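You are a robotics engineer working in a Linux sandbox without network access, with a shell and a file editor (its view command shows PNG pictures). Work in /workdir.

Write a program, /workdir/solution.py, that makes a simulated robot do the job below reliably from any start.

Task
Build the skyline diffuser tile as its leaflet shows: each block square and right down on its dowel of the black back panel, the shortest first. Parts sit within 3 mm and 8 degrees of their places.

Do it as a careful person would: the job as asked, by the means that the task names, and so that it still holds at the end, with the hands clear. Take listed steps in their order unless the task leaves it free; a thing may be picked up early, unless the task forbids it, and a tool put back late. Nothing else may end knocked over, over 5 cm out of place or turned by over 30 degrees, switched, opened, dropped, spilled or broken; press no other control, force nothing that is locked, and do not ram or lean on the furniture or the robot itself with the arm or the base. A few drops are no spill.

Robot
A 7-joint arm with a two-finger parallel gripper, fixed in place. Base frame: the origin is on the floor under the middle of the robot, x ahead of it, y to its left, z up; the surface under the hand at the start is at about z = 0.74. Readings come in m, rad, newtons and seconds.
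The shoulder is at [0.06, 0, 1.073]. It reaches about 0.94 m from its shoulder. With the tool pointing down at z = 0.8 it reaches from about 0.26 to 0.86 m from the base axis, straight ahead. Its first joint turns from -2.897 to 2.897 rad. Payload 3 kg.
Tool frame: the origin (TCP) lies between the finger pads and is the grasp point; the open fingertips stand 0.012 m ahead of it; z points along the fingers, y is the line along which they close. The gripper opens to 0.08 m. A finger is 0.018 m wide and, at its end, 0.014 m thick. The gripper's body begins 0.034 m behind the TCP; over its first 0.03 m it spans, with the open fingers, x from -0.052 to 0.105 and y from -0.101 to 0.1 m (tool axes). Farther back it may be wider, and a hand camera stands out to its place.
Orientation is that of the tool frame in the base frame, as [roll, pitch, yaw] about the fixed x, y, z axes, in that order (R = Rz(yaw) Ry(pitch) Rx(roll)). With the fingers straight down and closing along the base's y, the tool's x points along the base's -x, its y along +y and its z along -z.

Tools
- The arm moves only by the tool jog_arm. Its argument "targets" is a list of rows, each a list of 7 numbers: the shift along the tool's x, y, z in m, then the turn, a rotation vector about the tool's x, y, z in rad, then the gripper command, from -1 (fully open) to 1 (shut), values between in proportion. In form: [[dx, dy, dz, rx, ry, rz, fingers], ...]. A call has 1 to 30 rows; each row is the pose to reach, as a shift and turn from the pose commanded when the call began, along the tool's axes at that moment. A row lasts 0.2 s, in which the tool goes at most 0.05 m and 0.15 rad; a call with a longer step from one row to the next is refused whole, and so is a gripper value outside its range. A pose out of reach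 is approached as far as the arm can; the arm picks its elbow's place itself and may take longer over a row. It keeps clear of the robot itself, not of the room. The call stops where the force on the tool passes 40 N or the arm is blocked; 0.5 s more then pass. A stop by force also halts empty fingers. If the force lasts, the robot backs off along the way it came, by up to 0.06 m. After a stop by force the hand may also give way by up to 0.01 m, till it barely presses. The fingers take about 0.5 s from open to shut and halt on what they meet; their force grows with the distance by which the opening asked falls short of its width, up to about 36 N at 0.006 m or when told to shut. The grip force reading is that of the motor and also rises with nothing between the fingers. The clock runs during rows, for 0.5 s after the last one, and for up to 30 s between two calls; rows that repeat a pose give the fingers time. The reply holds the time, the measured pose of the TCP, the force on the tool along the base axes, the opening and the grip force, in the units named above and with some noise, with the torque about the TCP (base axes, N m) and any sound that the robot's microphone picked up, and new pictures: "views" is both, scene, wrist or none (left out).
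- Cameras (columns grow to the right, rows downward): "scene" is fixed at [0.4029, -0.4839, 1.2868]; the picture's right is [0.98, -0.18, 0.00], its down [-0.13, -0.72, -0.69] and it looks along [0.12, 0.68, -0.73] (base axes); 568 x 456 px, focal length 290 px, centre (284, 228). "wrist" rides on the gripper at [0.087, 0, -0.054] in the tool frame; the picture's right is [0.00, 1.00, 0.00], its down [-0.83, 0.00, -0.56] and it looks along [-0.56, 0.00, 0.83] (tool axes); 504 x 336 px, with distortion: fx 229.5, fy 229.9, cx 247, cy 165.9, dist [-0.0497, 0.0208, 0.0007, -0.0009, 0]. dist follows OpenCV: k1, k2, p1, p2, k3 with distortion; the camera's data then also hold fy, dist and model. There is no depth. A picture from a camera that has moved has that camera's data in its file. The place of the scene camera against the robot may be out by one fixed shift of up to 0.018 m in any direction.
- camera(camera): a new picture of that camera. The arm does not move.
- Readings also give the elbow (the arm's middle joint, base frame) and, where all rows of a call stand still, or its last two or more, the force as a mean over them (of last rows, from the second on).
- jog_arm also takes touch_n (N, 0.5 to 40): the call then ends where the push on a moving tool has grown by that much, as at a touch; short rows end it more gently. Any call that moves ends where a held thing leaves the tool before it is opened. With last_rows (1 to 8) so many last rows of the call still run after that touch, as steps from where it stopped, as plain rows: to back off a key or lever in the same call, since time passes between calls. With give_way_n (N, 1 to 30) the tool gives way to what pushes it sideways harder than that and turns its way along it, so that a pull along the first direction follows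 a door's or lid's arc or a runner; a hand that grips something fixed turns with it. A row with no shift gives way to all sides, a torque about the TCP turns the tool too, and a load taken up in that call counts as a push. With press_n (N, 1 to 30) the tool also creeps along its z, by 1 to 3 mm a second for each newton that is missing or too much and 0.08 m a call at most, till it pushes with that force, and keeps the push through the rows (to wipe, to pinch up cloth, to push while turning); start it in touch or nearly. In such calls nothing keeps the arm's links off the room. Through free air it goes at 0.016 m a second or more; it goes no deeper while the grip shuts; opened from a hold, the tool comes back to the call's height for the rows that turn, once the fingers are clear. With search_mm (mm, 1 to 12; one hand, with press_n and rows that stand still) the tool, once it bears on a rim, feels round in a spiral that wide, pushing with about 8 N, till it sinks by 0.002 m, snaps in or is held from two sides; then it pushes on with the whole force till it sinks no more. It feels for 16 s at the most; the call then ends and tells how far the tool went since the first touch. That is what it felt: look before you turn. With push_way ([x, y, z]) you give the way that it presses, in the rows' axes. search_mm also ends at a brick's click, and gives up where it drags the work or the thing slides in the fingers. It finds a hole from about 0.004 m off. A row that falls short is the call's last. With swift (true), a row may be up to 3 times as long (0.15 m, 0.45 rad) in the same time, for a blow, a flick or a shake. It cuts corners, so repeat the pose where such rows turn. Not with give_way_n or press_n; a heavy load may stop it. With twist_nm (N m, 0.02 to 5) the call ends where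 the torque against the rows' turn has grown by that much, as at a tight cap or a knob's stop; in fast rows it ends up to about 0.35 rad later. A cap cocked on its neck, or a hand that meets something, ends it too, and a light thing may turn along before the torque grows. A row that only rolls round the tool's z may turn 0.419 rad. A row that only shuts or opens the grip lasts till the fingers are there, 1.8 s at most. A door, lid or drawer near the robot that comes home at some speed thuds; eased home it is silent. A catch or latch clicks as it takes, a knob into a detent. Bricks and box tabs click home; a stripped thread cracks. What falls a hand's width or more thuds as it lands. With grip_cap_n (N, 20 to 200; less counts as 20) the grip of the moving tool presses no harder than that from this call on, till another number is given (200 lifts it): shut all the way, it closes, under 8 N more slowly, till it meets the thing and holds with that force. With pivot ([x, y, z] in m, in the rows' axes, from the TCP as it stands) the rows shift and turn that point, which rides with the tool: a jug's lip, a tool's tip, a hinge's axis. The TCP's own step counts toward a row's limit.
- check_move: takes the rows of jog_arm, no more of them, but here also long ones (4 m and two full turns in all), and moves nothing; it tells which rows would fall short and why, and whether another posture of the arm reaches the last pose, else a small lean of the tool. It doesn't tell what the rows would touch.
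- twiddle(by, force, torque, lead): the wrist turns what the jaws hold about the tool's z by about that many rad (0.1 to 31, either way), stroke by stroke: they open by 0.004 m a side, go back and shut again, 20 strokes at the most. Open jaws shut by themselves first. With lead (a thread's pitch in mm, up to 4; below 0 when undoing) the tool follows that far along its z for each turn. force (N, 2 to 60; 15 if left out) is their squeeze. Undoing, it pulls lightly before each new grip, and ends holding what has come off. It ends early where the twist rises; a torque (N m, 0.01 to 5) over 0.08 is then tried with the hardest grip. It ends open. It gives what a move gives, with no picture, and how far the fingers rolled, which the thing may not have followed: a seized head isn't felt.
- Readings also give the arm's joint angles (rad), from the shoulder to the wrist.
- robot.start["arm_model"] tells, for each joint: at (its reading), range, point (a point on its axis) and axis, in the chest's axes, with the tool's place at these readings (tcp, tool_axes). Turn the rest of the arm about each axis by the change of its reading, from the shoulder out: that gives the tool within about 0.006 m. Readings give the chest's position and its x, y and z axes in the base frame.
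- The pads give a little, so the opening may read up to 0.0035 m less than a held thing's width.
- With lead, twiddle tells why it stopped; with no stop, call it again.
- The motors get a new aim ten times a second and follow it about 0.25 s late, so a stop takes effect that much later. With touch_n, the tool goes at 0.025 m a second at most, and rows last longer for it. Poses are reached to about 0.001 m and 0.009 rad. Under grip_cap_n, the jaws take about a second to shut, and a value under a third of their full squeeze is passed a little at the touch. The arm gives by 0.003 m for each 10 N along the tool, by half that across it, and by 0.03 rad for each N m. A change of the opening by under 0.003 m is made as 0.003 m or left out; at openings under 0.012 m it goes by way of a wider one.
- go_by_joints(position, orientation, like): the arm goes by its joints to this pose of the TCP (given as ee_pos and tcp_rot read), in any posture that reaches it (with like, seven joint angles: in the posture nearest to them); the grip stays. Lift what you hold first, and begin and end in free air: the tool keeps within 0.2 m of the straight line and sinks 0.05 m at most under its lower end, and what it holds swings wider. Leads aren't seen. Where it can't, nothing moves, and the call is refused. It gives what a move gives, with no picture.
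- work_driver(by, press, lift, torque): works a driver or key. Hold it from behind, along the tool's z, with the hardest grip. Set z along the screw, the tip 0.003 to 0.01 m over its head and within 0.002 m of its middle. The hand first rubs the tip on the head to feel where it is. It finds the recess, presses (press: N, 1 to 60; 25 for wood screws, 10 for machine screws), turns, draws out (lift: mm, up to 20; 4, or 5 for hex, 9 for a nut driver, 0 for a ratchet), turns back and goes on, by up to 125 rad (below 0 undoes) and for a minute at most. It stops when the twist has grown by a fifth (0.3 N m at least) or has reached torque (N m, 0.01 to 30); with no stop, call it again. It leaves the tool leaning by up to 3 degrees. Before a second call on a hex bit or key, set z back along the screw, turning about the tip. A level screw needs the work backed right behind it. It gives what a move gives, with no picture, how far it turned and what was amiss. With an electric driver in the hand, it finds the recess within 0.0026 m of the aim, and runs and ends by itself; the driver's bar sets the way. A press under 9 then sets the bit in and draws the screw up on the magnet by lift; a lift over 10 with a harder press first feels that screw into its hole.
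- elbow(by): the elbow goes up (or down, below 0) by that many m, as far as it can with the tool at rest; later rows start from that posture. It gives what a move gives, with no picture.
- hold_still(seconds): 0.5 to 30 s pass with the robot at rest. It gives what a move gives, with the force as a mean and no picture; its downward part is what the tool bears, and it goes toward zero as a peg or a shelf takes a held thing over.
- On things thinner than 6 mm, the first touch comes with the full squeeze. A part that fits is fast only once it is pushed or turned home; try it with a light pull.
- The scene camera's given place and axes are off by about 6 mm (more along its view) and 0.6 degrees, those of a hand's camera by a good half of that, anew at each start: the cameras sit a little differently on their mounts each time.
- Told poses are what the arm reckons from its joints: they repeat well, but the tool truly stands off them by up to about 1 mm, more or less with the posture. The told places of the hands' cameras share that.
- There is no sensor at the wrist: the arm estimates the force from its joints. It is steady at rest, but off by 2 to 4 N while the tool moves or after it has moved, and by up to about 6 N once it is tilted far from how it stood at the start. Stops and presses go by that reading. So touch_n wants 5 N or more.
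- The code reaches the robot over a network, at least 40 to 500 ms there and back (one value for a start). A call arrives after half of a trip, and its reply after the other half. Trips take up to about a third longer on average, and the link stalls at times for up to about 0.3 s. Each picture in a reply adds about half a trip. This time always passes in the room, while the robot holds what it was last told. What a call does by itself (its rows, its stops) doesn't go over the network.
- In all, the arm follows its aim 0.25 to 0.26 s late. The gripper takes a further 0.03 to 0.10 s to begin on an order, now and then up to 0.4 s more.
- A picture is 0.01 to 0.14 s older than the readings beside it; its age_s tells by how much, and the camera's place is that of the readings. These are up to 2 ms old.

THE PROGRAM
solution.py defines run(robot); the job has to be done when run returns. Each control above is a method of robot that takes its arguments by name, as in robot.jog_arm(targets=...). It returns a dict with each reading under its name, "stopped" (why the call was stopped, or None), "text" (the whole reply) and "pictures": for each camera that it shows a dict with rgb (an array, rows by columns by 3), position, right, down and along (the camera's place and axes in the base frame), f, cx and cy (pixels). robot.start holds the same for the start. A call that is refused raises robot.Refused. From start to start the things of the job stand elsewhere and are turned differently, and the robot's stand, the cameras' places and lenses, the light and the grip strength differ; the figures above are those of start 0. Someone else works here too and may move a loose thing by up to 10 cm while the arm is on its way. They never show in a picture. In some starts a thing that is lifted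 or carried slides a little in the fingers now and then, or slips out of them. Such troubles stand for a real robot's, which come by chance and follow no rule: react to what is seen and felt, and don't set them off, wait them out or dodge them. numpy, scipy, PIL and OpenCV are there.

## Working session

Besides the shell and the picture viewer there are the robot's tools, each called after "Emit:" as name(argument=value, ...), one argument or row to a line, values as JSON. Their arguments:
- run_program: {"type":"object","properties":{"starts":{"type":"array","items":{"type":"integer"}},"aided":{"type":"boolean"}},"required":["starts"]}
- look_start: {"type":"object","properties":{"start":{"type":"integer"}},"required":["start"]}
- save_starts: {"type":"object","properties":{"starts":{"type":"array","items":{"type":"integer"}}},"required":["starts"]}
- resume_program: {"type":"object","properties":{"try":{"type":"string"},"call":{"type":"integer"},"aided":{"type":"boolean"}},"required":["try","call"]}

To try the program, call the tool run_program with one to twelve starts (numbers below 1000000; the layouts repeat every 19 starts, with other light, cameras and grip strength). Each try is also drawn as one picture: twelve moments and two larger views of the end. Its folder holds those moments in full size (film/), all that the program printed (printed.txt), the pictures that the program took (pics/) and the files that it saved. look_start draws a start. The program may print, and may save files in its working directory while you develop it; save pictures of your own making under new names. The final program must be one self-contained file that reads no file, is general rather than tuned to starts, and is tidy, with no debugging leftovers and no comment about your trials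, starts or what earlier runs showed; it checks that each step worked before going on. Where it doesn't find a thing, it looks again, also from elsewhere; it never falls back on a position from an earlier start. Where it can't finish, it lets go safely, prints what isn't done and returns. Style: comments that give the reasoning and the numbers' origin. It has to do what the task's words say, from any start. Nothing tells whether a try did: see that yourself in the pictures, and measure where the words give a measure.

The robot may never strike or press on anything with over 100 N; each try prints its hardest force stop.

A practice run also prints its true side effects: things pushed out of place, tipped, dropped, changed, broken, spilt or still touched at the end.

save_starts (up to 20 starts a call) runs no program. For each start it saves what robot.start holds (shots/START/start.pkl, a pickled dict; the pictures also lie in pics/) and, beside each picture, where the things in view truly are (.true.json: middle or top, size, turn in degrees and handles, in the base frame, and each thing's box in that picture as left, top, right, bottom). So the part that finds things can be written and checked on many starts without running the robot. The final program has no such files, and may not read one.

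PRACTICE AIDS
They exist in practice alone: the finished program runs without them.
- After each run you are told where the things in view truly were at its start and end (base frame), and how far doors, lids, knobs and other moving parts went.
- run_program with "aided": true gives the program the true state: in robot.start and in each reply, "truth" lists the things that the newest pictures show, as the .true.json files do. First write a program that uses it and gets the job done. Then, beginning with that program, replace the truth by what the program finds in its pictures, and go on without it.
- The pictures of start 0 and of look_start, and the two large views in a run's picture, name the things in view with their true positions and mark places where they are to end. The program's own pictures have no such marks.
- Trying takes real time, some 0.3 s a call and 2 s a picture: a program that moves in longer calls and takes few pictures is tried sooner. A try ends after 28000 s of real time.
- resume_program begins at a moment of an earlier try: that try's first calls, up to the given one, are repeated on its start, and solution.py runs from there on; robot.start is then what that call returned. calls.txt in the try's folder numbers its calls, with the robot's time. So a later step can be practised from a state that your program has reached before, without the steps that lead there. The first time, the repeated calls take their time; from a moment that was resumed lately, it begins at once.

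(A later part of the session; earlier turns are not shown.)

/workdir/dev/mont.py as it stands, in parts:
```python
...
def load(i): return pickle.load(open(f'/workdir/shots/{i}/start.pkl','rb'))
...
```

View /tmp/m_scene_0.png

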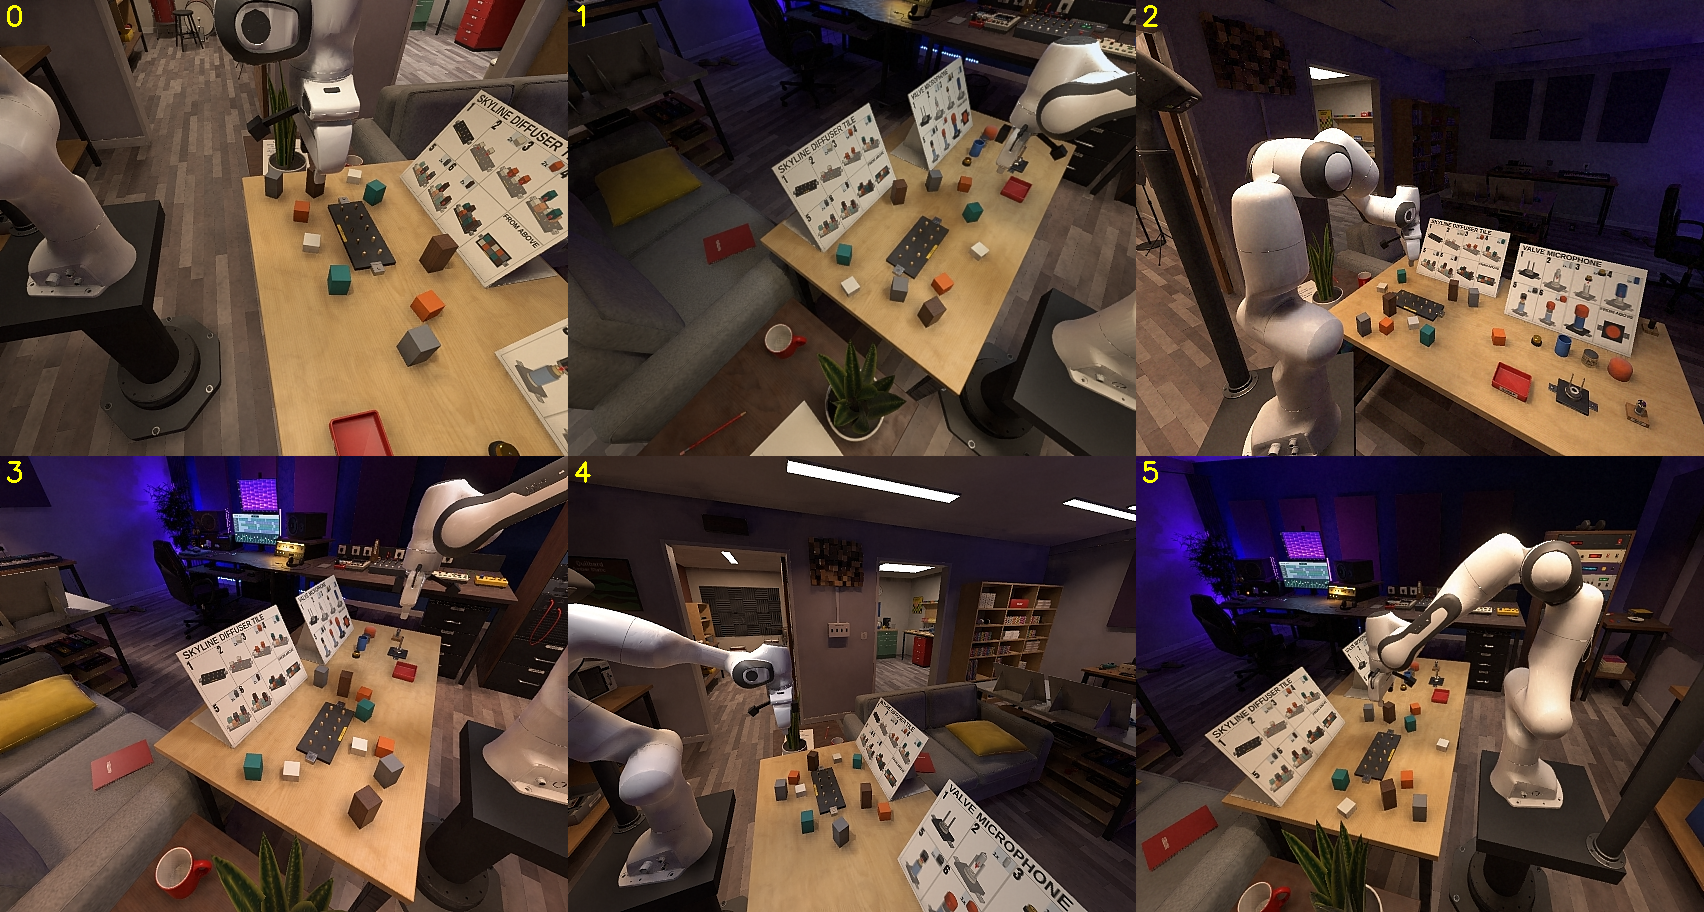

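View /tmp/m_wrist_0.png

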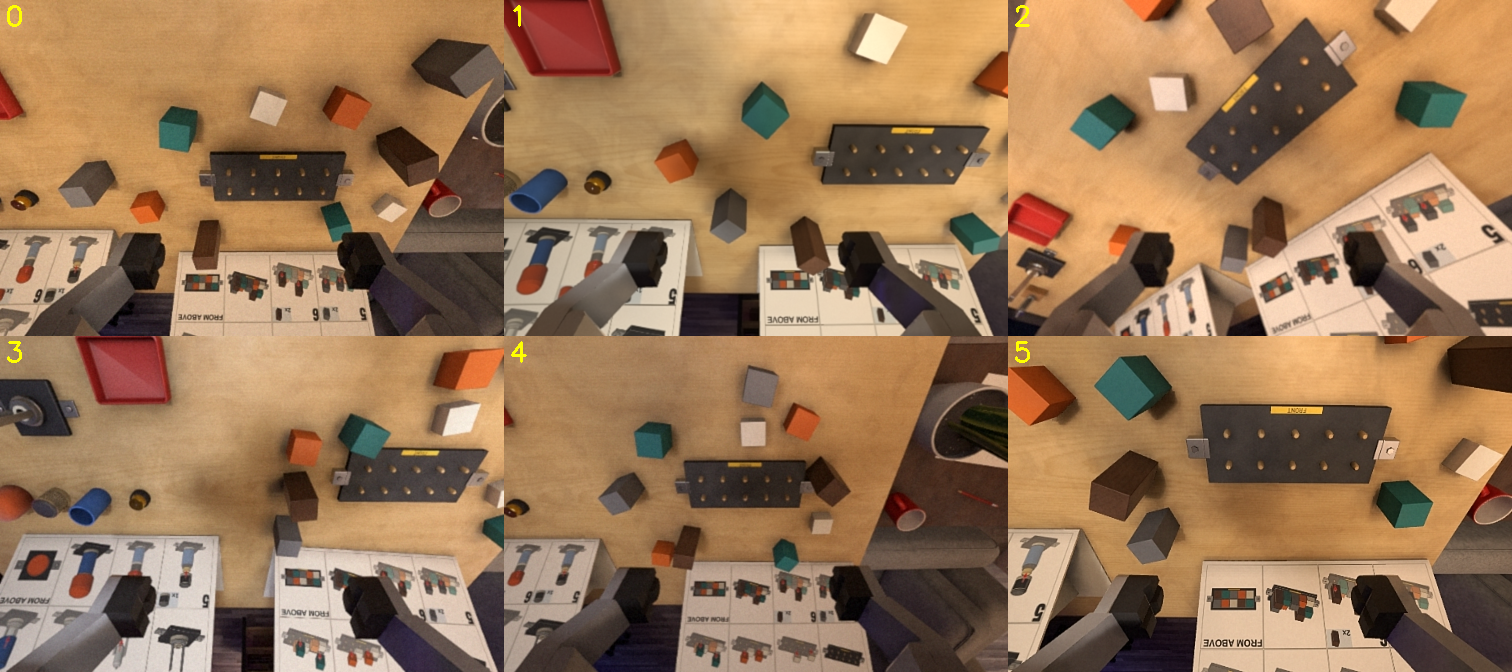

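View /tmp/m_wrist_6.png

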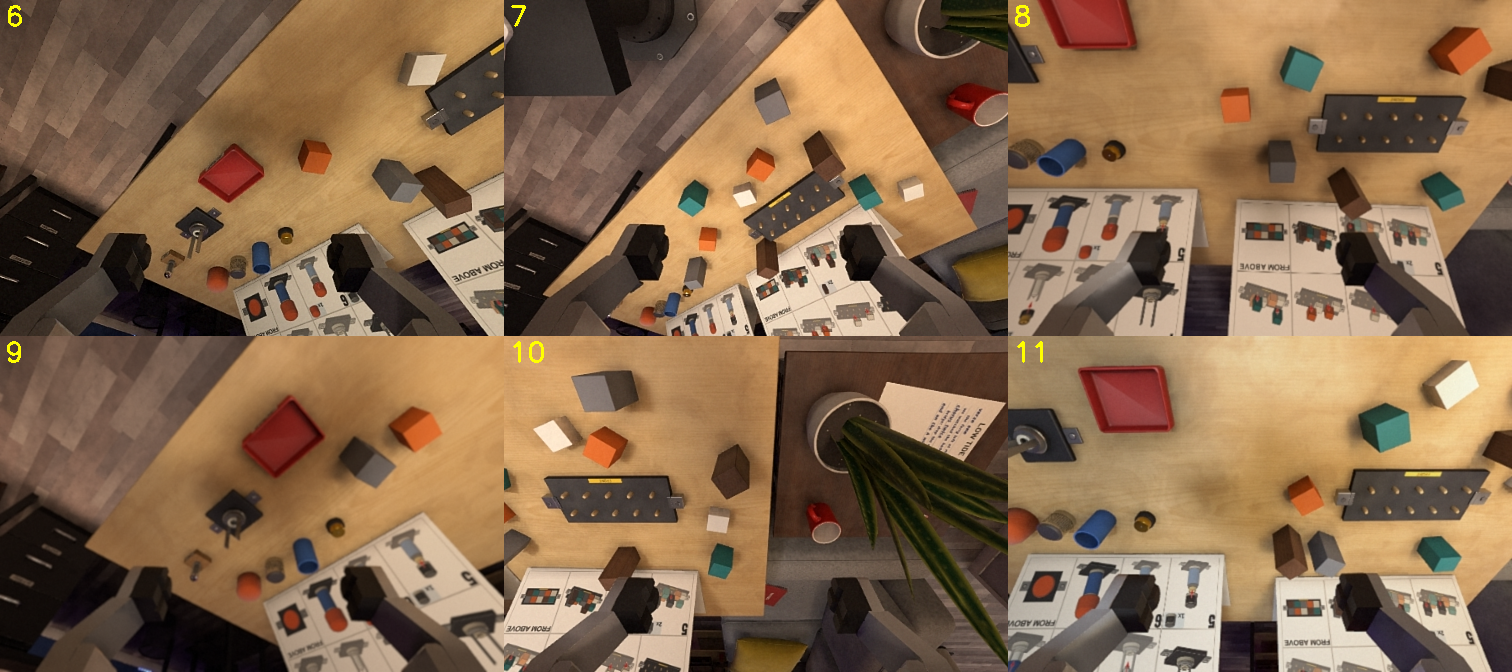

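View /tmp/m_wrist_12.png

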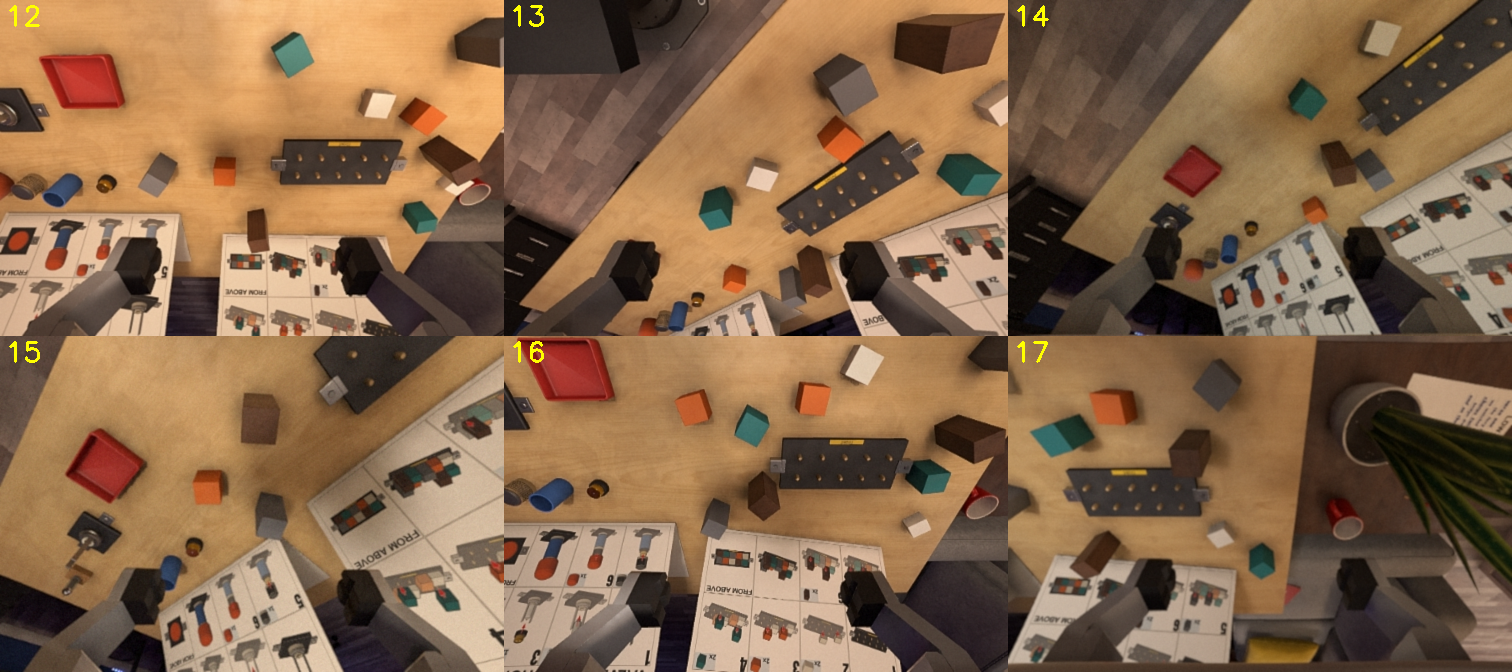

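View /tmp/m_scene_6.png

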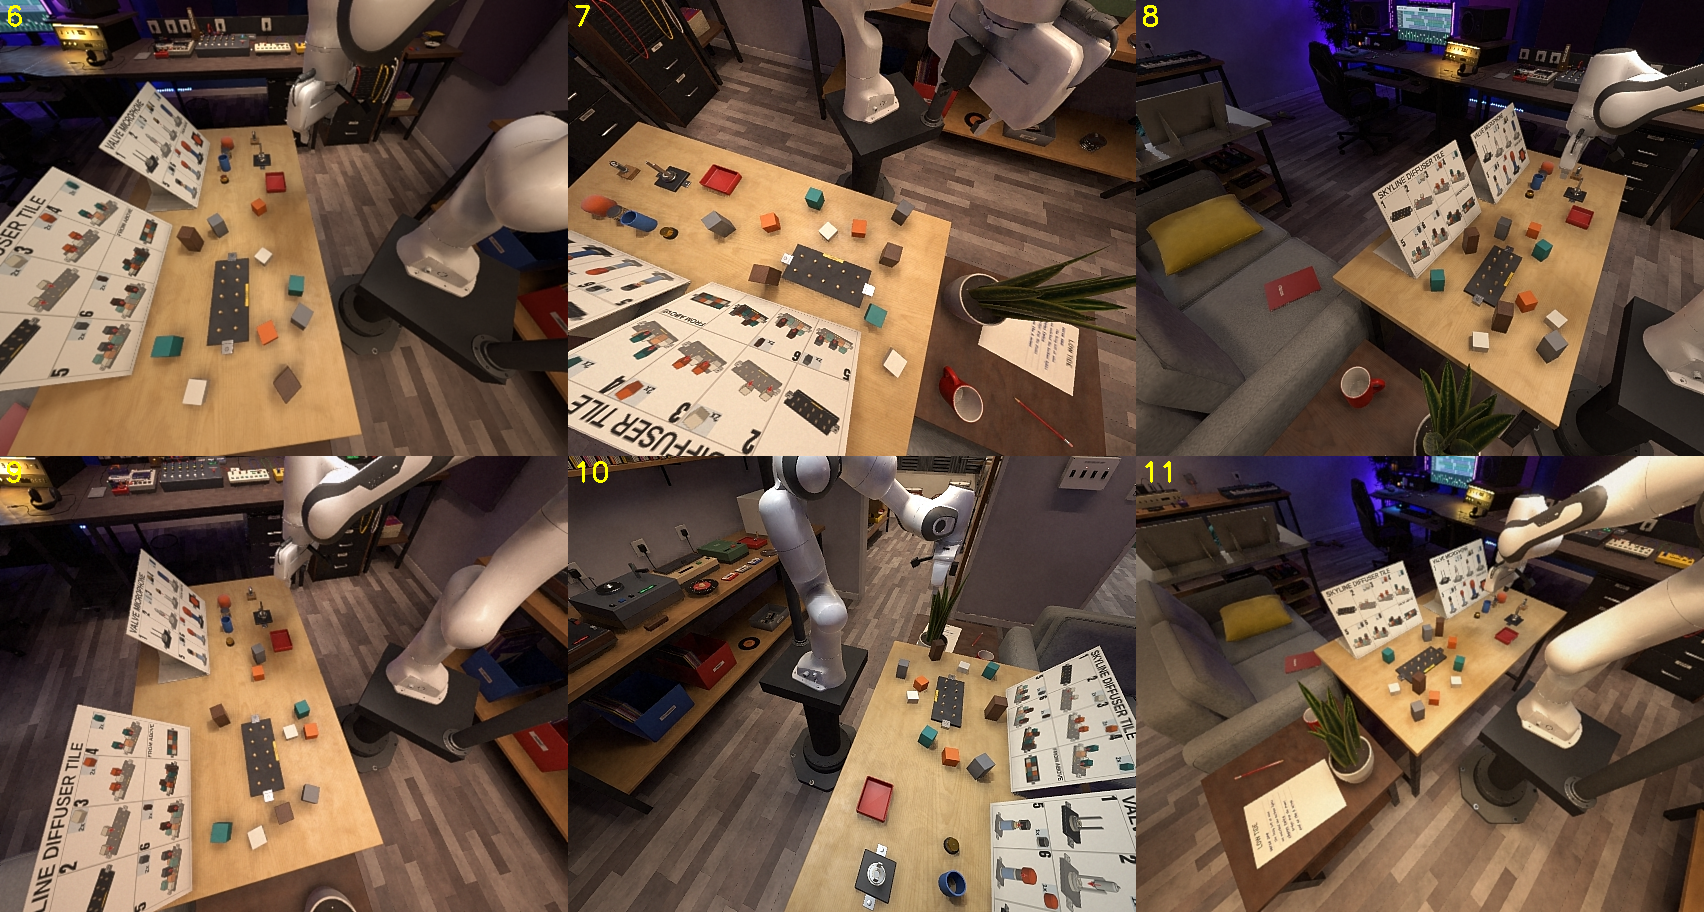

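View /tmp/m_scene_12.png

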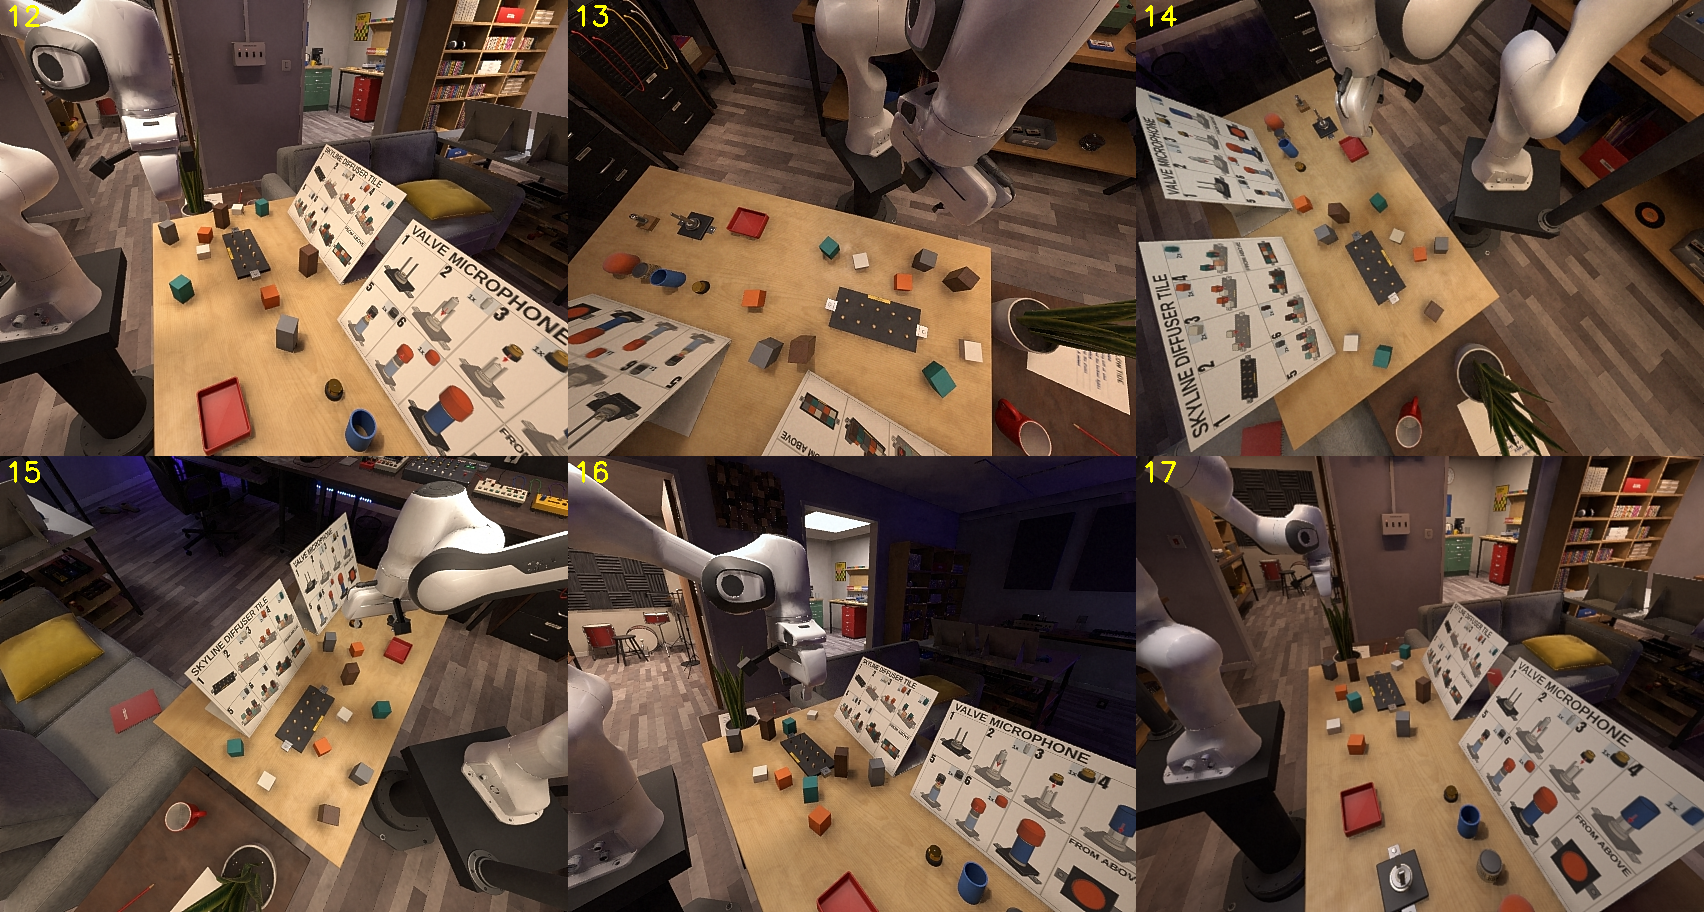

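```bash
cd /workdir; cat > dev/tr.py <<'E'
import json,numpy as np
names=set()
for i in range(19):
    T={}
    for c in ['scene','wrist']:
        for t in json.load(open(f'shots/{i}/pics/000_{c}.true.json'))['things']:
            T[(t['name'],tuple(t['centre']))]=t
            names.add((t['name'],tuple(t['size']),tuple(t['foot_top_z'])))
    P=np.array([k[1] for k in T])
    r=np.hypot(P[:,0],P[:,1])
    D=np.linalg.norm(P[:,None,:2]-P[None,:,:2],axis=2)+np.eye(len(P))
    print(i,len(T),'r %.2f %.2f'%(r.min(),r.max()),'mind %.3f'%D.min(),'mean',P.mean(0).round(2),'az',np.degrees(np.arctan2(P[:,1],P[:,0])).round().min(),np.degrees(np.arctan2(P[:,1],P[:,0])).round().max())
for n in sorted(names): print(n)
E
python3 dev/tr.py
```

```text
0 10 r 0.53 0.84 mind 0.103 mean [ 0.66 -0.02  0.77] az -26.0 20.0
1 13 r 0.39 0.82 mind 0.080 mean [ 0.53 -0.14  0.77] az -50.0 23.0
2 11 r 0.36 0.91 mind 0.083 mean [0.45 0.37 0.78] az 12.0 62.0
3 13 r 0.40 0.75 mind 0.067 mean [0.5  0.02 0.77] az -39.0 42.0
4 10 r 0.37 0.73 mind 0.073 mean [0.54 0.07 0.77] az -15.0 24.0
5 11 r 0.33 0.85 mind 0.091 mean [ 0.52 -0.02  0.78] az -33.0 29.0
6 11 r 0.46 0.79 mind 0.080 mean [0.43 0.4  0.77] az 5.0 70.0
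7 10 r 0.50 0.88 mind 0.090 mean [0.39 0.49 0.77] az 25.0 72.0
8 13 r 0.35 0.82 mind 0.082 mean [ 0.51 -0.03  0.77] az -47.0 30.0
9 13 r 0.48 0.83 mind 0.066 mean [0.43 0.43 0.77] az 13.0 73.0
10 10 r 0.36 0.72 mind 0.075 mean [0.53 0.03 0.77] az -21.0 30.0
11 13 r 0.38 0.73 mind 0.074 mean [0.5  0.02 0.77] az -39.0 43.0
12 11 r 0.35 0.71 mind 0.084 mean [0.49 0.   0.77] az -47.0 31.0
13 10 r 0.50 0.78 mind 0.084 mean [0.35 0.51 0.77] az 30.0 78.0
14 11 r 0.39 0.78 mind 0.072 mean [0.41 0.38 0.77] az 2.0 71.0
15 14 r 0.39 0.81 mind 0.080 mean [0.38 0.4  0.77] az 10.0 86.0
16 11 r 0.38 0.71 mind 0.082 mean [ 0.49 -0.07  0.77] az -50.0 26.0
17 10 r 0.34 0.79 mind 0.094 mean [0.49 0.12 0.77] az -17.0 41.0
18 13 r 0.31 0.79 mind 0.080 mean [ 0.51 -0.1   0.77] az -47.0 24.0
('brown diffuser block', (0.04, 0.04, 0.088), (0.74, 0.828))
('diffuser leaflet', (0.42, 0.193, 0.265), (0.74, 1.005))
('grey diffuser block', (0.04, 0.04, 0.073), (0.74, 0.813))
('microphone capsule', (0.035, 0.035, 0.026), (0.74, 0.766))
('microphone sleeve', (0.042, 0.042, 0.06), (0.74, 0.8))
('orange diffuser block', (0.04, 0.04, 0.043), (0.74, 0.783))
('red scrap tray', (0.1, 0.08, 0.025), (0.74, 0.765))
('teal diffuser block', (0.04, 0.04, 0.058), (0.74, 0.798))
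('white diffuser block', (0.04, 0.04, 0.028), (0.74, 0.768))
```

```bash
cd /workdir; grep -h -B0 "leaflet" shots/*/pics/*.true.json | python3 -c "
import sys,json,re
for l in sys.stdin:
    for t in json.loads(l)['things']:
        if 'leaflet' in t['name'] or 'tray' in t['name']: print(t)
"
cat > solution.py <<'E'
import numpy as np, pickle, time
from scipy.spatial.transform import Rotation as Rot
LOG=[]
def pose(r): return np.array(r['ee_pos']), Rot.from_euler('xyz', r['tcp_rot']).as_matrix()
def down(yaw, tilt=0.0):
    return (Rot.from_euler('z',yaw)*Rot.from_euler('y',np.pi)*Rot.from_euler('y',tilt)).as_matrix()
class A:
    def __init__(s,robot): s.r=robot; s.last=robot.start; s.g=-1
    def move(s,p,R,views=None,**kw):
        p0,R0=pose(s.last)
        d=R0.T@(np.array(p)-p0); w=Rot.from_matrix(R0.T@R).as_rotvec()
        n=int(max(1,np.ceil(np.linalg.norm(d)/0.04),np.ceil(np.linalg.norm(w)/0.13)))
        rows=[[*(d*k/n),*(w*k/n),s.g] for k in range(1,n+1)]
        rows+= [rows[-1]]*2
        if views: kw['views']=views
        s.last=s.r.jog_arm(targets=[[float(x) for x in r] for r in rows[:30]],**kw)
        p1,R1=pose(s.last)
        print('move err',((p1-p)*1000).round(1),Rot.from_matrix(R1@R.T).as_rotvec().round(4),s.last['stopped'],s.last['time'],s.last['ft_force'],s.last['joint angles'])
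        LOG.append(s.last)
        return s.last
def run(robot):
    a=A(robot)
    print(dir(robot))
    r=a.move([0.66,-0.02,1.05],down(0),'both')
    print(r['text']); print({k:v for k,v in r.items() if k not in('pictures','text')})
    a.move([0.70,-0.05,1.08],down(0,-0.35),'both')
    a.move([0.80,-0.10,0.95],down(0,-0.2),'both')
    a.move([0.80,0.05,0.97],down(0,-0.2),'both')
    a.move([0.66,-0.02,1.0],down(0,0.4),'both')
    a.move([0.66,-0.02,0.90],down(0),'both')
    a.move([0.66,-0.02,0.86],down(0),'both')
    a.move([0.66,-0.02,0.90],down(1.57),'both')
    a.move([0.66,-0.02,0.90],down(0),'both')
    a.move([0.66,-0.02,0.90],down(-1.57),'both')
    a.move([0.66,-0.02,0.90],down(0),'both')
    print(robot.check_move(targets=[[0,0,0,0,0,1.5,-1],[0,0,0,0,0,3.0,-1]]))
    print(robot.check_move(targets=[[0,0,0,0,0,-1.5,-1],[0,0,0,0,0,-3.0,-1]]))
    print(robot.check_move(targets=[[-0.3,0,0,0,0,0,-1]]))
    pickle.dump(LOG,open('log.pkl','wb'))
E
```

```text
{'name': 'red scrap tray', 'centre': [0.52, 0.088, 0.752], 'size': [0.1, 0.08, 0.025], 'yaw': -45.0, 'tilt': 0, 'foot_top_z': [0.74, 0.765], 'box': [383, 181, 413, 209]}
{'name': 'diffuser leaflet', 'centre': [0.505, 0.635, 0.873], 'size': [0.42, 0.193, 0.265], 'yaw': -43.0, 'tilt': 0, 'foot_top_z': [0.74, 1.005], 'box': [184, 123, 312, 282]}Traceback (most recent call last):
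  File "<string>", line 4, in <module>
    for t in json.loads(l)['things']:
             ~~~~~~~~~~^^^
    return _default_decoder.decode(s)
           ~~~~~~~~~~~~~~~~~~~~~~~^^^
    obj, end = self.raw_decode(s, idx=_w(s, 0).end())
               ~~~~~~~~~~~~~~~^^^^^^^^^^^^^^^^^^^^^^^
    raise JSONDecodeError("Expecting value", s, err.value) from None
json.decoder.JSONDecodeError: Expecting value: line 1 column 1 (char 0)
```

Emit:
run_program(
  starts=[0],
  aided=true,
)

```text
start 0: the program ran to its end; ended at 34 s after 14 calls; force stops 0; side effects: none; picture: runs/002_start0/film.png
truly, at the start (base frame, m): white diffuser block middle [0.758, 0.208, 0.754], turned 62.0 degrees; white diffuser block middle [0.557, -0.037, 0.754], turned -110.0 degrees; orange diffuser block middle [0.746, -0.25, 0.762], turned -167.0 degrees; orange diffuser block middle [0.556, 0.072, 0.762], turned -110.0 degrees; teal diffuser block middle [0.778, 0.105, 0.769], turned 23.0 degrees; teal diffuser block middle [0.584, -0.163, 0.769], turned -101.0 degrees; grey diffuser block middle [0.677, -0.327, 0.777], turned -84.0 degrees; grey diffuser block middle [0.498, 0.185, 0.777], turned 53.0 degrees; brown diffuser block middle [0.824, -0.144, 0.784], turned 94.0 degrees; brown diffuser block middle [0.619, 0.168, 0.784], turned -155.0 degrees
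truly, at the end (base frame, m): white diffuser block middle [0.758, 0.208, 0.754], turned 62.0 degrees; white diffuser block middle [0.557, -0.037, 0.754], turned -110.0 degrees; orange diffuser block middle [0.746, -0.25, 0.762], turned -167.0 degrees; orange diffuser block middle [0.556, 0.072, 0.762], turned -110.0 degrees; teal diffuser block middle [0.778, 0.105, 0.769], turned 23.0 degrees; teal diffuser block middle [0.584, -0.163, 0.769], turned -101.0 degrees; grey diffuser block middle [0.677, -0.327, 0.777], turned -84.0 degrees; grey diffuser block middle [0.498, 0.185, 0.777], turned 53.0 degrees; brown diffuser block middle [0.824, -0.144, 0.784], turned 94.0 degrees; brown diffuser block middle [0.619, 0.168, 0.784], turned -155.0 degrees; diffuser leaflet middle [1.004, -0.015, 0.873], turned -90.0 degrees
'yaw': 53.0, 'tilt': 0, 'foot_top_z': [0.74, 0.813]}, {'name': 'brown diffuser block', 'centre': [0.824, -0.144, 0.784], 'size': [0.04, 0.04, 0.088], 'yaw': 94.0, 'tilt': 0, 'foot_top_z': [0.74, 0.828]}, {'name': 'brown diffuser block', 'centre': [0.619, 0.168, 0.784], 'size': [0.04, 0.04, 0.088], 'yaw': -155.0, 'tilt': 0, 'foot_top_z': [0.74, 0.828]}, {'name': 'diffuser leaflet', 'centre': [1.004, -0.015, 0.873], 'size': [0.42, 0.193, 0.265], 'yaw': -90.0, 'tilt': 0, 'foot_top_z': [0.74, 1.005]}], 'pictures': {}}
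{'stopped': None, 'text': 'would fall short: row 1 (row 1: the arm is stretched; short by 0.094 m and 0.0 rad; no clear posture reaches the last pose from here)', 'would fall short': 'row 1 (row 1: the arm is stretched; short by 0.094 m and 0.0 rad; no clear posture reaches the last pose from here)', 'truth': [{'name': 'white diffuser block', 'centre': [0.758, 0.208, 0.754], 'size': [0.04, 0.04, 0.028], 'yaw': 62.0, 'tilt': 0, 'foot_top_z': [0.74, 0.768]}, {'name': 'white diffuser block', 'centre': [0.557, -0.037, 0.754], 'size': [0.04, 0.04, 0.028], 'yaw': -110.0, 'tilt': 0, 'foot_top_z': [0.74, 0.768]}, {'name': 'orange diffuser block', 'centre': [0.746, -0.25, 0.762], 'size': [0.04, 0.04, 0.043], 'yaw': -167.0, 'tilt': 0, 'foot_top_z': [0.74, 0.783]}, {'name': 'orange diffuser block', 'centre': [0.556, 0.072, 0.762], 'size': [0.04, 0.04, 0.043], 'yaw': -110.0, 'tilt': 0, 'foot_top_z': [0.74, 0.783]}, {'name': 'teal diffuser block', 'centre': [0.778, 0.105, 0.769], 'size': [0.04, 0.04, 0.058], 'yaw': 23.0, 'tilt': 0, 'foot_top_z': [0.74, 0.798]}, {'name': 'teal diffuser block', 'centre': [0.584, -0.163, 0.769], 'size': [0.04, 0.04, 0.058], 'yaw': -101.0, 'tilt': 0, 'foot_top_z': [0.74, 0.798]}, {'name': 'grey diffuser block', 'centre': [0.677, -0.327, 0.777], 'size': [0.04, 0.04, 0.073], 'yaw': -84.0, 'tilt': 0, 'foot_top_z': [0.74, 0.813]}, {'name': 'grey diffuser block', 'centre': [0.498, 0.185, 0.777], 'size': [0.04, 0.04, 0.073], 'yaw': 53.0, 'tilt': 0, 'foot_top_z': [0.74, 0.813]}, {'name': 'brown diffuser block', 'centre': [0.824, -0.144, 0.784], 'size': [0.04, 0.04, 0.088], 'yaw': 94.0, 'tilt': 0, 'foot_top_z': [0.74, 0.828]}, {'name': 'brown diffuser block', 'centre': [0.619, 0.168, 0.784], 'size': [0.04, 0.04, 0.088], 'yaw': -155.0, 'tilt': 0, 'foot_top_z': [0.74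, 0.828]}, {'name': 'diffuser leaflet', 'centre': [1.004, -0.015, 0.873], 'size': [0.42, 0.193, 0.265], 'yaw': -90.0, 'tilt': 0, 'foot_top_z': [0.74, 1.005]}], 'pictures': {}}
```

```bash
cd /workdir; ls -R runs/002_start0 | head -70; cut -c1-420 runs/002_start0/printed.txt; cat runs/002_start0/calls.txt | cut -c1-200
```

```text
runs/002_start0:
calls.txt
film
film.png
log.pkl
pics
printed.txt
solution.py

runs/002_start0/film:
00_0s.png
01_2s.png
02_4s.png
03_7s.png
04_9s.png
05_11s.png
06_16s.png
07_20s.png
08_24s.png
09_28s.png
10_32s.png
11_34s.png

runs/002_start0/pics:
000_scene.json
000_scene.png
000_wrist.json
000_wrist.png
001_scene.json
001_scene.png
001_wrist.json
001_wrist.png
002_scene.json
002_scene.png
002_wrist.json
002_wrist.png
003_scene.json
003_scene.png
003_wrist.json
003_wrist.png
004_scene.json
004_scene.png
004_wrist.json
004_wrist.png
005_scene.json
005_scene.png
005_wrist.json
005_wrist.png
006_scene.json
006_scene.png
006_wrist.json
006_wrist.png
007_scene.json
007_scene.png
007_wrist.json
007_wrist.png
008_scene.json
008_scene.png
008_wrist.json
008_wrist.png
009_scene.json
009_scene.png
009_wrist.json
009_wrist.png
010_scene.json
010_scene.png
010_wrist.json
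010_wrist.png
011_scene.json
011_scene.png
['Refused', '__class__', '__delattr__', '__dict__', '__dir__', '__doc__', '__eq__', '__firstlineno__', '__format__', '__ge__', '__getattr__', '__getattribute__', '__getstate__', '__gt__', '__hash__', '__init__', '__init_subclass__', '__le__', '__lt__', '__module__', '__ne__', '__new__', '__reduce__', '__reduce_ex__', '__repr__', '__setattr__', '__sizeof__', '__static_attributes__', '__str__', '__subclasshook__', '__w
move err [-0.3  0.1 -0.2] [-0.0004  0.002   0.0006] None 1.9 [-1.0, 0.3, 0.1] [0.243, 0.182, -0.291, 1.899, 0.059, 1.072, -0.073]
time: 1.9
ee_pos: [0.6597, -0.0199, 1.0498]
tcp_rot: [3.142, -0.002, -3.141]
ft_force: [-1.0, 0.3, 0.1]
mean force: [-0.82, 0.72, 0.17]
moment: [-0.11, -0.1, -0.04]
width: 0.0801
grasp_force: 0.0
joint angles: [0.243, 0.182, -0.291, 1.899, 0.059, 1.072, -0.073]
elbow: [0.1969, 0.0091, 1.3688]
joints allow a turn about the tool's z of: [2.094, -3.491]
chest position: [0.0, 0.0, 1.0729]
chest axes: [[1.0, 0.0, 0.0], [0.0, 1.0, 0.0], [0.0, 0.0, 1.0]]
{'stopped': None, 'time': 1.9, 'ee_pos': [0.6597, -0.0199, 1.0498], 'tcp_rot': [3.142, -0.002, -3.141], 'ft_force': [-1.0, 0.3, 0.1], 'mean force': [-0.82, 0.72, 0.17], 'moment': [-0.11, -0.1, -0.04], 'width': 0.0801, 'grasp_force': 0.0, 'joint angles': [0.243, 0.182, -0.291, 1.899, 0.059, 1.072, -0.073], 'elbow': [0.1969, 0.0091, 1.3688], "joints allow a turn about the tool's z of": [2.094, -3.491], 'chest position'
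move err [ 0.2 -0.3  0. ] [-0.0015 -0.001   0.001 ] None 4.0 [-3.2, 1.8, 0.2] [0.211, 0.122, -0.302, 2.009, 0.101, 0.667, -0.152]
move err [0.  0.4 0.2] [ 0.0035 -0.001  -0.0029] None 6.6 [-0.6, 0.4, 0.4] [0.061, 0.651, -0.25, 1.513, 0.246, 0.806, -0.274]
move err [-0.1 -0.1 -0.3] [ 0.0016 -0.001  -0.0033] None 8.9 [-0.9, 0.5, 0.0] [0.264, 0.607, -0.239, 1.534, 0.168, 0.819, -0.021]
move err [ 0.4 -0.8  0.3] [-0.0015  0.003   0.0052] None 11.4 [2.2, 0.9, 0.7] [0.215, 0.497, -0.302, 1.534, 0.105, 1.536, -0.115]
move err [0.  0.  0.7] [-0.0004  0.     -0.0004] None 13.7 [-0.8, 0.6, -0.2] [0.237, 0.391, -0.281, 2.025, 0.157, 0.744, -0.138]
move err [ 0.  -0.3 -0.2] [-0.0004  0.     -0.0004] None 15.7 [-1.7, 0.0, 1.4] [0.22, 0.469, -0.257, 2.028, 0.188, 0.665, -0.159]
move err [-0.1 -0.1 -0.2] [-0.002  -0.0016 -0.0004] None 19.8 [-0.3, 1.6, -0.9] [-0.012, 0.379, -0.023, 2.028, 0.009, 0.733, -1.609]
move err [ 0.   0.5 -0.1] [-0.0016 -0.003   0.0006] None 23.9 [0.3, -0.4, -1.1] [0.209, 0.389, -0.25, 2.028, 0.138, 0.737, -0.124]
move err [0.2 0.  0.2] [ 0.002  -0.0004 -0.0026] None 28.0 [0.5, 0.9, 0.2] [0.466, 0.435, -0.52, 2.018, 0.307, 0.766, 1.333]
move err [-0.2 -0.2 -0.1] [-0.0016  0.002   0.0016] None 32.1 [-0.3, 1.2, 0.8] [0.204, 0.391, -0.246, 2.025, 0.136, 0.745, -0.127]
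{'stopped': None, 'text': 'would fall short: row 2 (row 2: joint 7 at its end (1 is at the shoulder); short by 0.0 m and 0.14 rad; another posture of the arm reaches the last pose)', 'would fall short': 'row 2 (row 2: joint 7 at its end (1 is at the shoulder); short by 0.0 m and 0.14 rad; another posture of the arm reaches the last pose)', 'truth': [{'name': 'white diffuser block', 'centre': [0.758, 0.208, 0.754], 's
{'stopped': None, 'text': 'every row is in reach', 'every row is in reach': '', 'truth': [{'name': 'white diffuser block', 'centre': [0.758, 0.208, 0.754], 'size': [0.04, 0.04, 0.028], 'yaw': 62.0, 'tilt': 0, 'foot_top_z': [0.74, 0.768]}, {'name': 'white diffuser block', 'centre': [0.557, -0.037, 0.754], 'size': [0.04, 0.04, 0.028], 'yaw': -110.0, 'tilt': 0, 'foot_top_z': [0.74, 0.768]}, {'name': 'orange diffuser blo
{'stopped': None, 'text': 'would fall short: row 1 (row 1: the arm is stretched; short by 0.094 m and 0.0 rad; no clear posture reaches the last pose from here)', 'would fall short': 'row 1 (row 1: the arm is stretched; short by 0.094 m and 0.0 rad; no clear posture reaches the last pose from here)', 'truth': [{'name': 'white diffuser block', 'centre': [0.758, 0.208, 0.754], 'size': [0.04, 0.04, 0.028], 'yaw': 62.0, 
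1 1.9 s jog_arm
2 4.0 s jog_arm
3 6.6 s jog_arm
4 8.9 s jog_arm
5 11.4 s jog_arm
6 13.7 s jog_arm
7 15.7 s jog_arm
8 19.8 s jog_arm
9 23.9 s jog_arm
10 28.0 s jog_arm
11 32.1 s jog_arm
12 32.7 s check_move
13 33.0 s check_move
14 33.4 s check_move
```

```bash
cd /workdir; cat > dev/m.py <<'E'
import cv2,sys,numpy as np
# usage: m.py out cols scale files...
out,cols,sc=sys.argv[1],int(sys.argv[2]),float(sys.argv[3])
ims=[]
for f in sys.argv[4:]:
    im=cv2.resize(cv2.imread(f),None,fx=sc,fy=sc,interpolation=cv2.INTER_CUBIC if sc>1 else cv2.INTER_AREA)
    cv2.putText(im,f.split('/')[-1][:-4],(5,18),0,0.55,(0,255,255),2); ims.append(im)
H=max(i.shape[0] for i in ims);W=max(i.shape[1] for i in ims)
ims=[cv2.copyMakeBorder(i,0,H-i.shape[0],0,W-i.shape[1],0) for i in ims]
while len(ims)%cols: ims.append(np.zeros_like(ims[0]))
cv2.imwrite(out,np.vstack([np.hstack(ims[k:k+cols]) for k in range(0,len(ims),cols)]))
E
P=runs/002_start0/pics; python3 dev/m.py /tmp/a.png 2 1.7 $P/002_wrist.png $P/003_wrist.png $P/004_wrist.png $P/005_wrist.png;  python3 dev/m.py /tmp/b.png 2 1.7 $P/006_wrist.png $P/007_wrist.png $P/008_wrist.png $P/010_wrist.png; python3 dev/m.py /tmp/c.png 2 1.4 $P/003_scene.png $P/007_scene.png $P/008_scene.png $P/010_scene.png
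```

```text
(no output)
```

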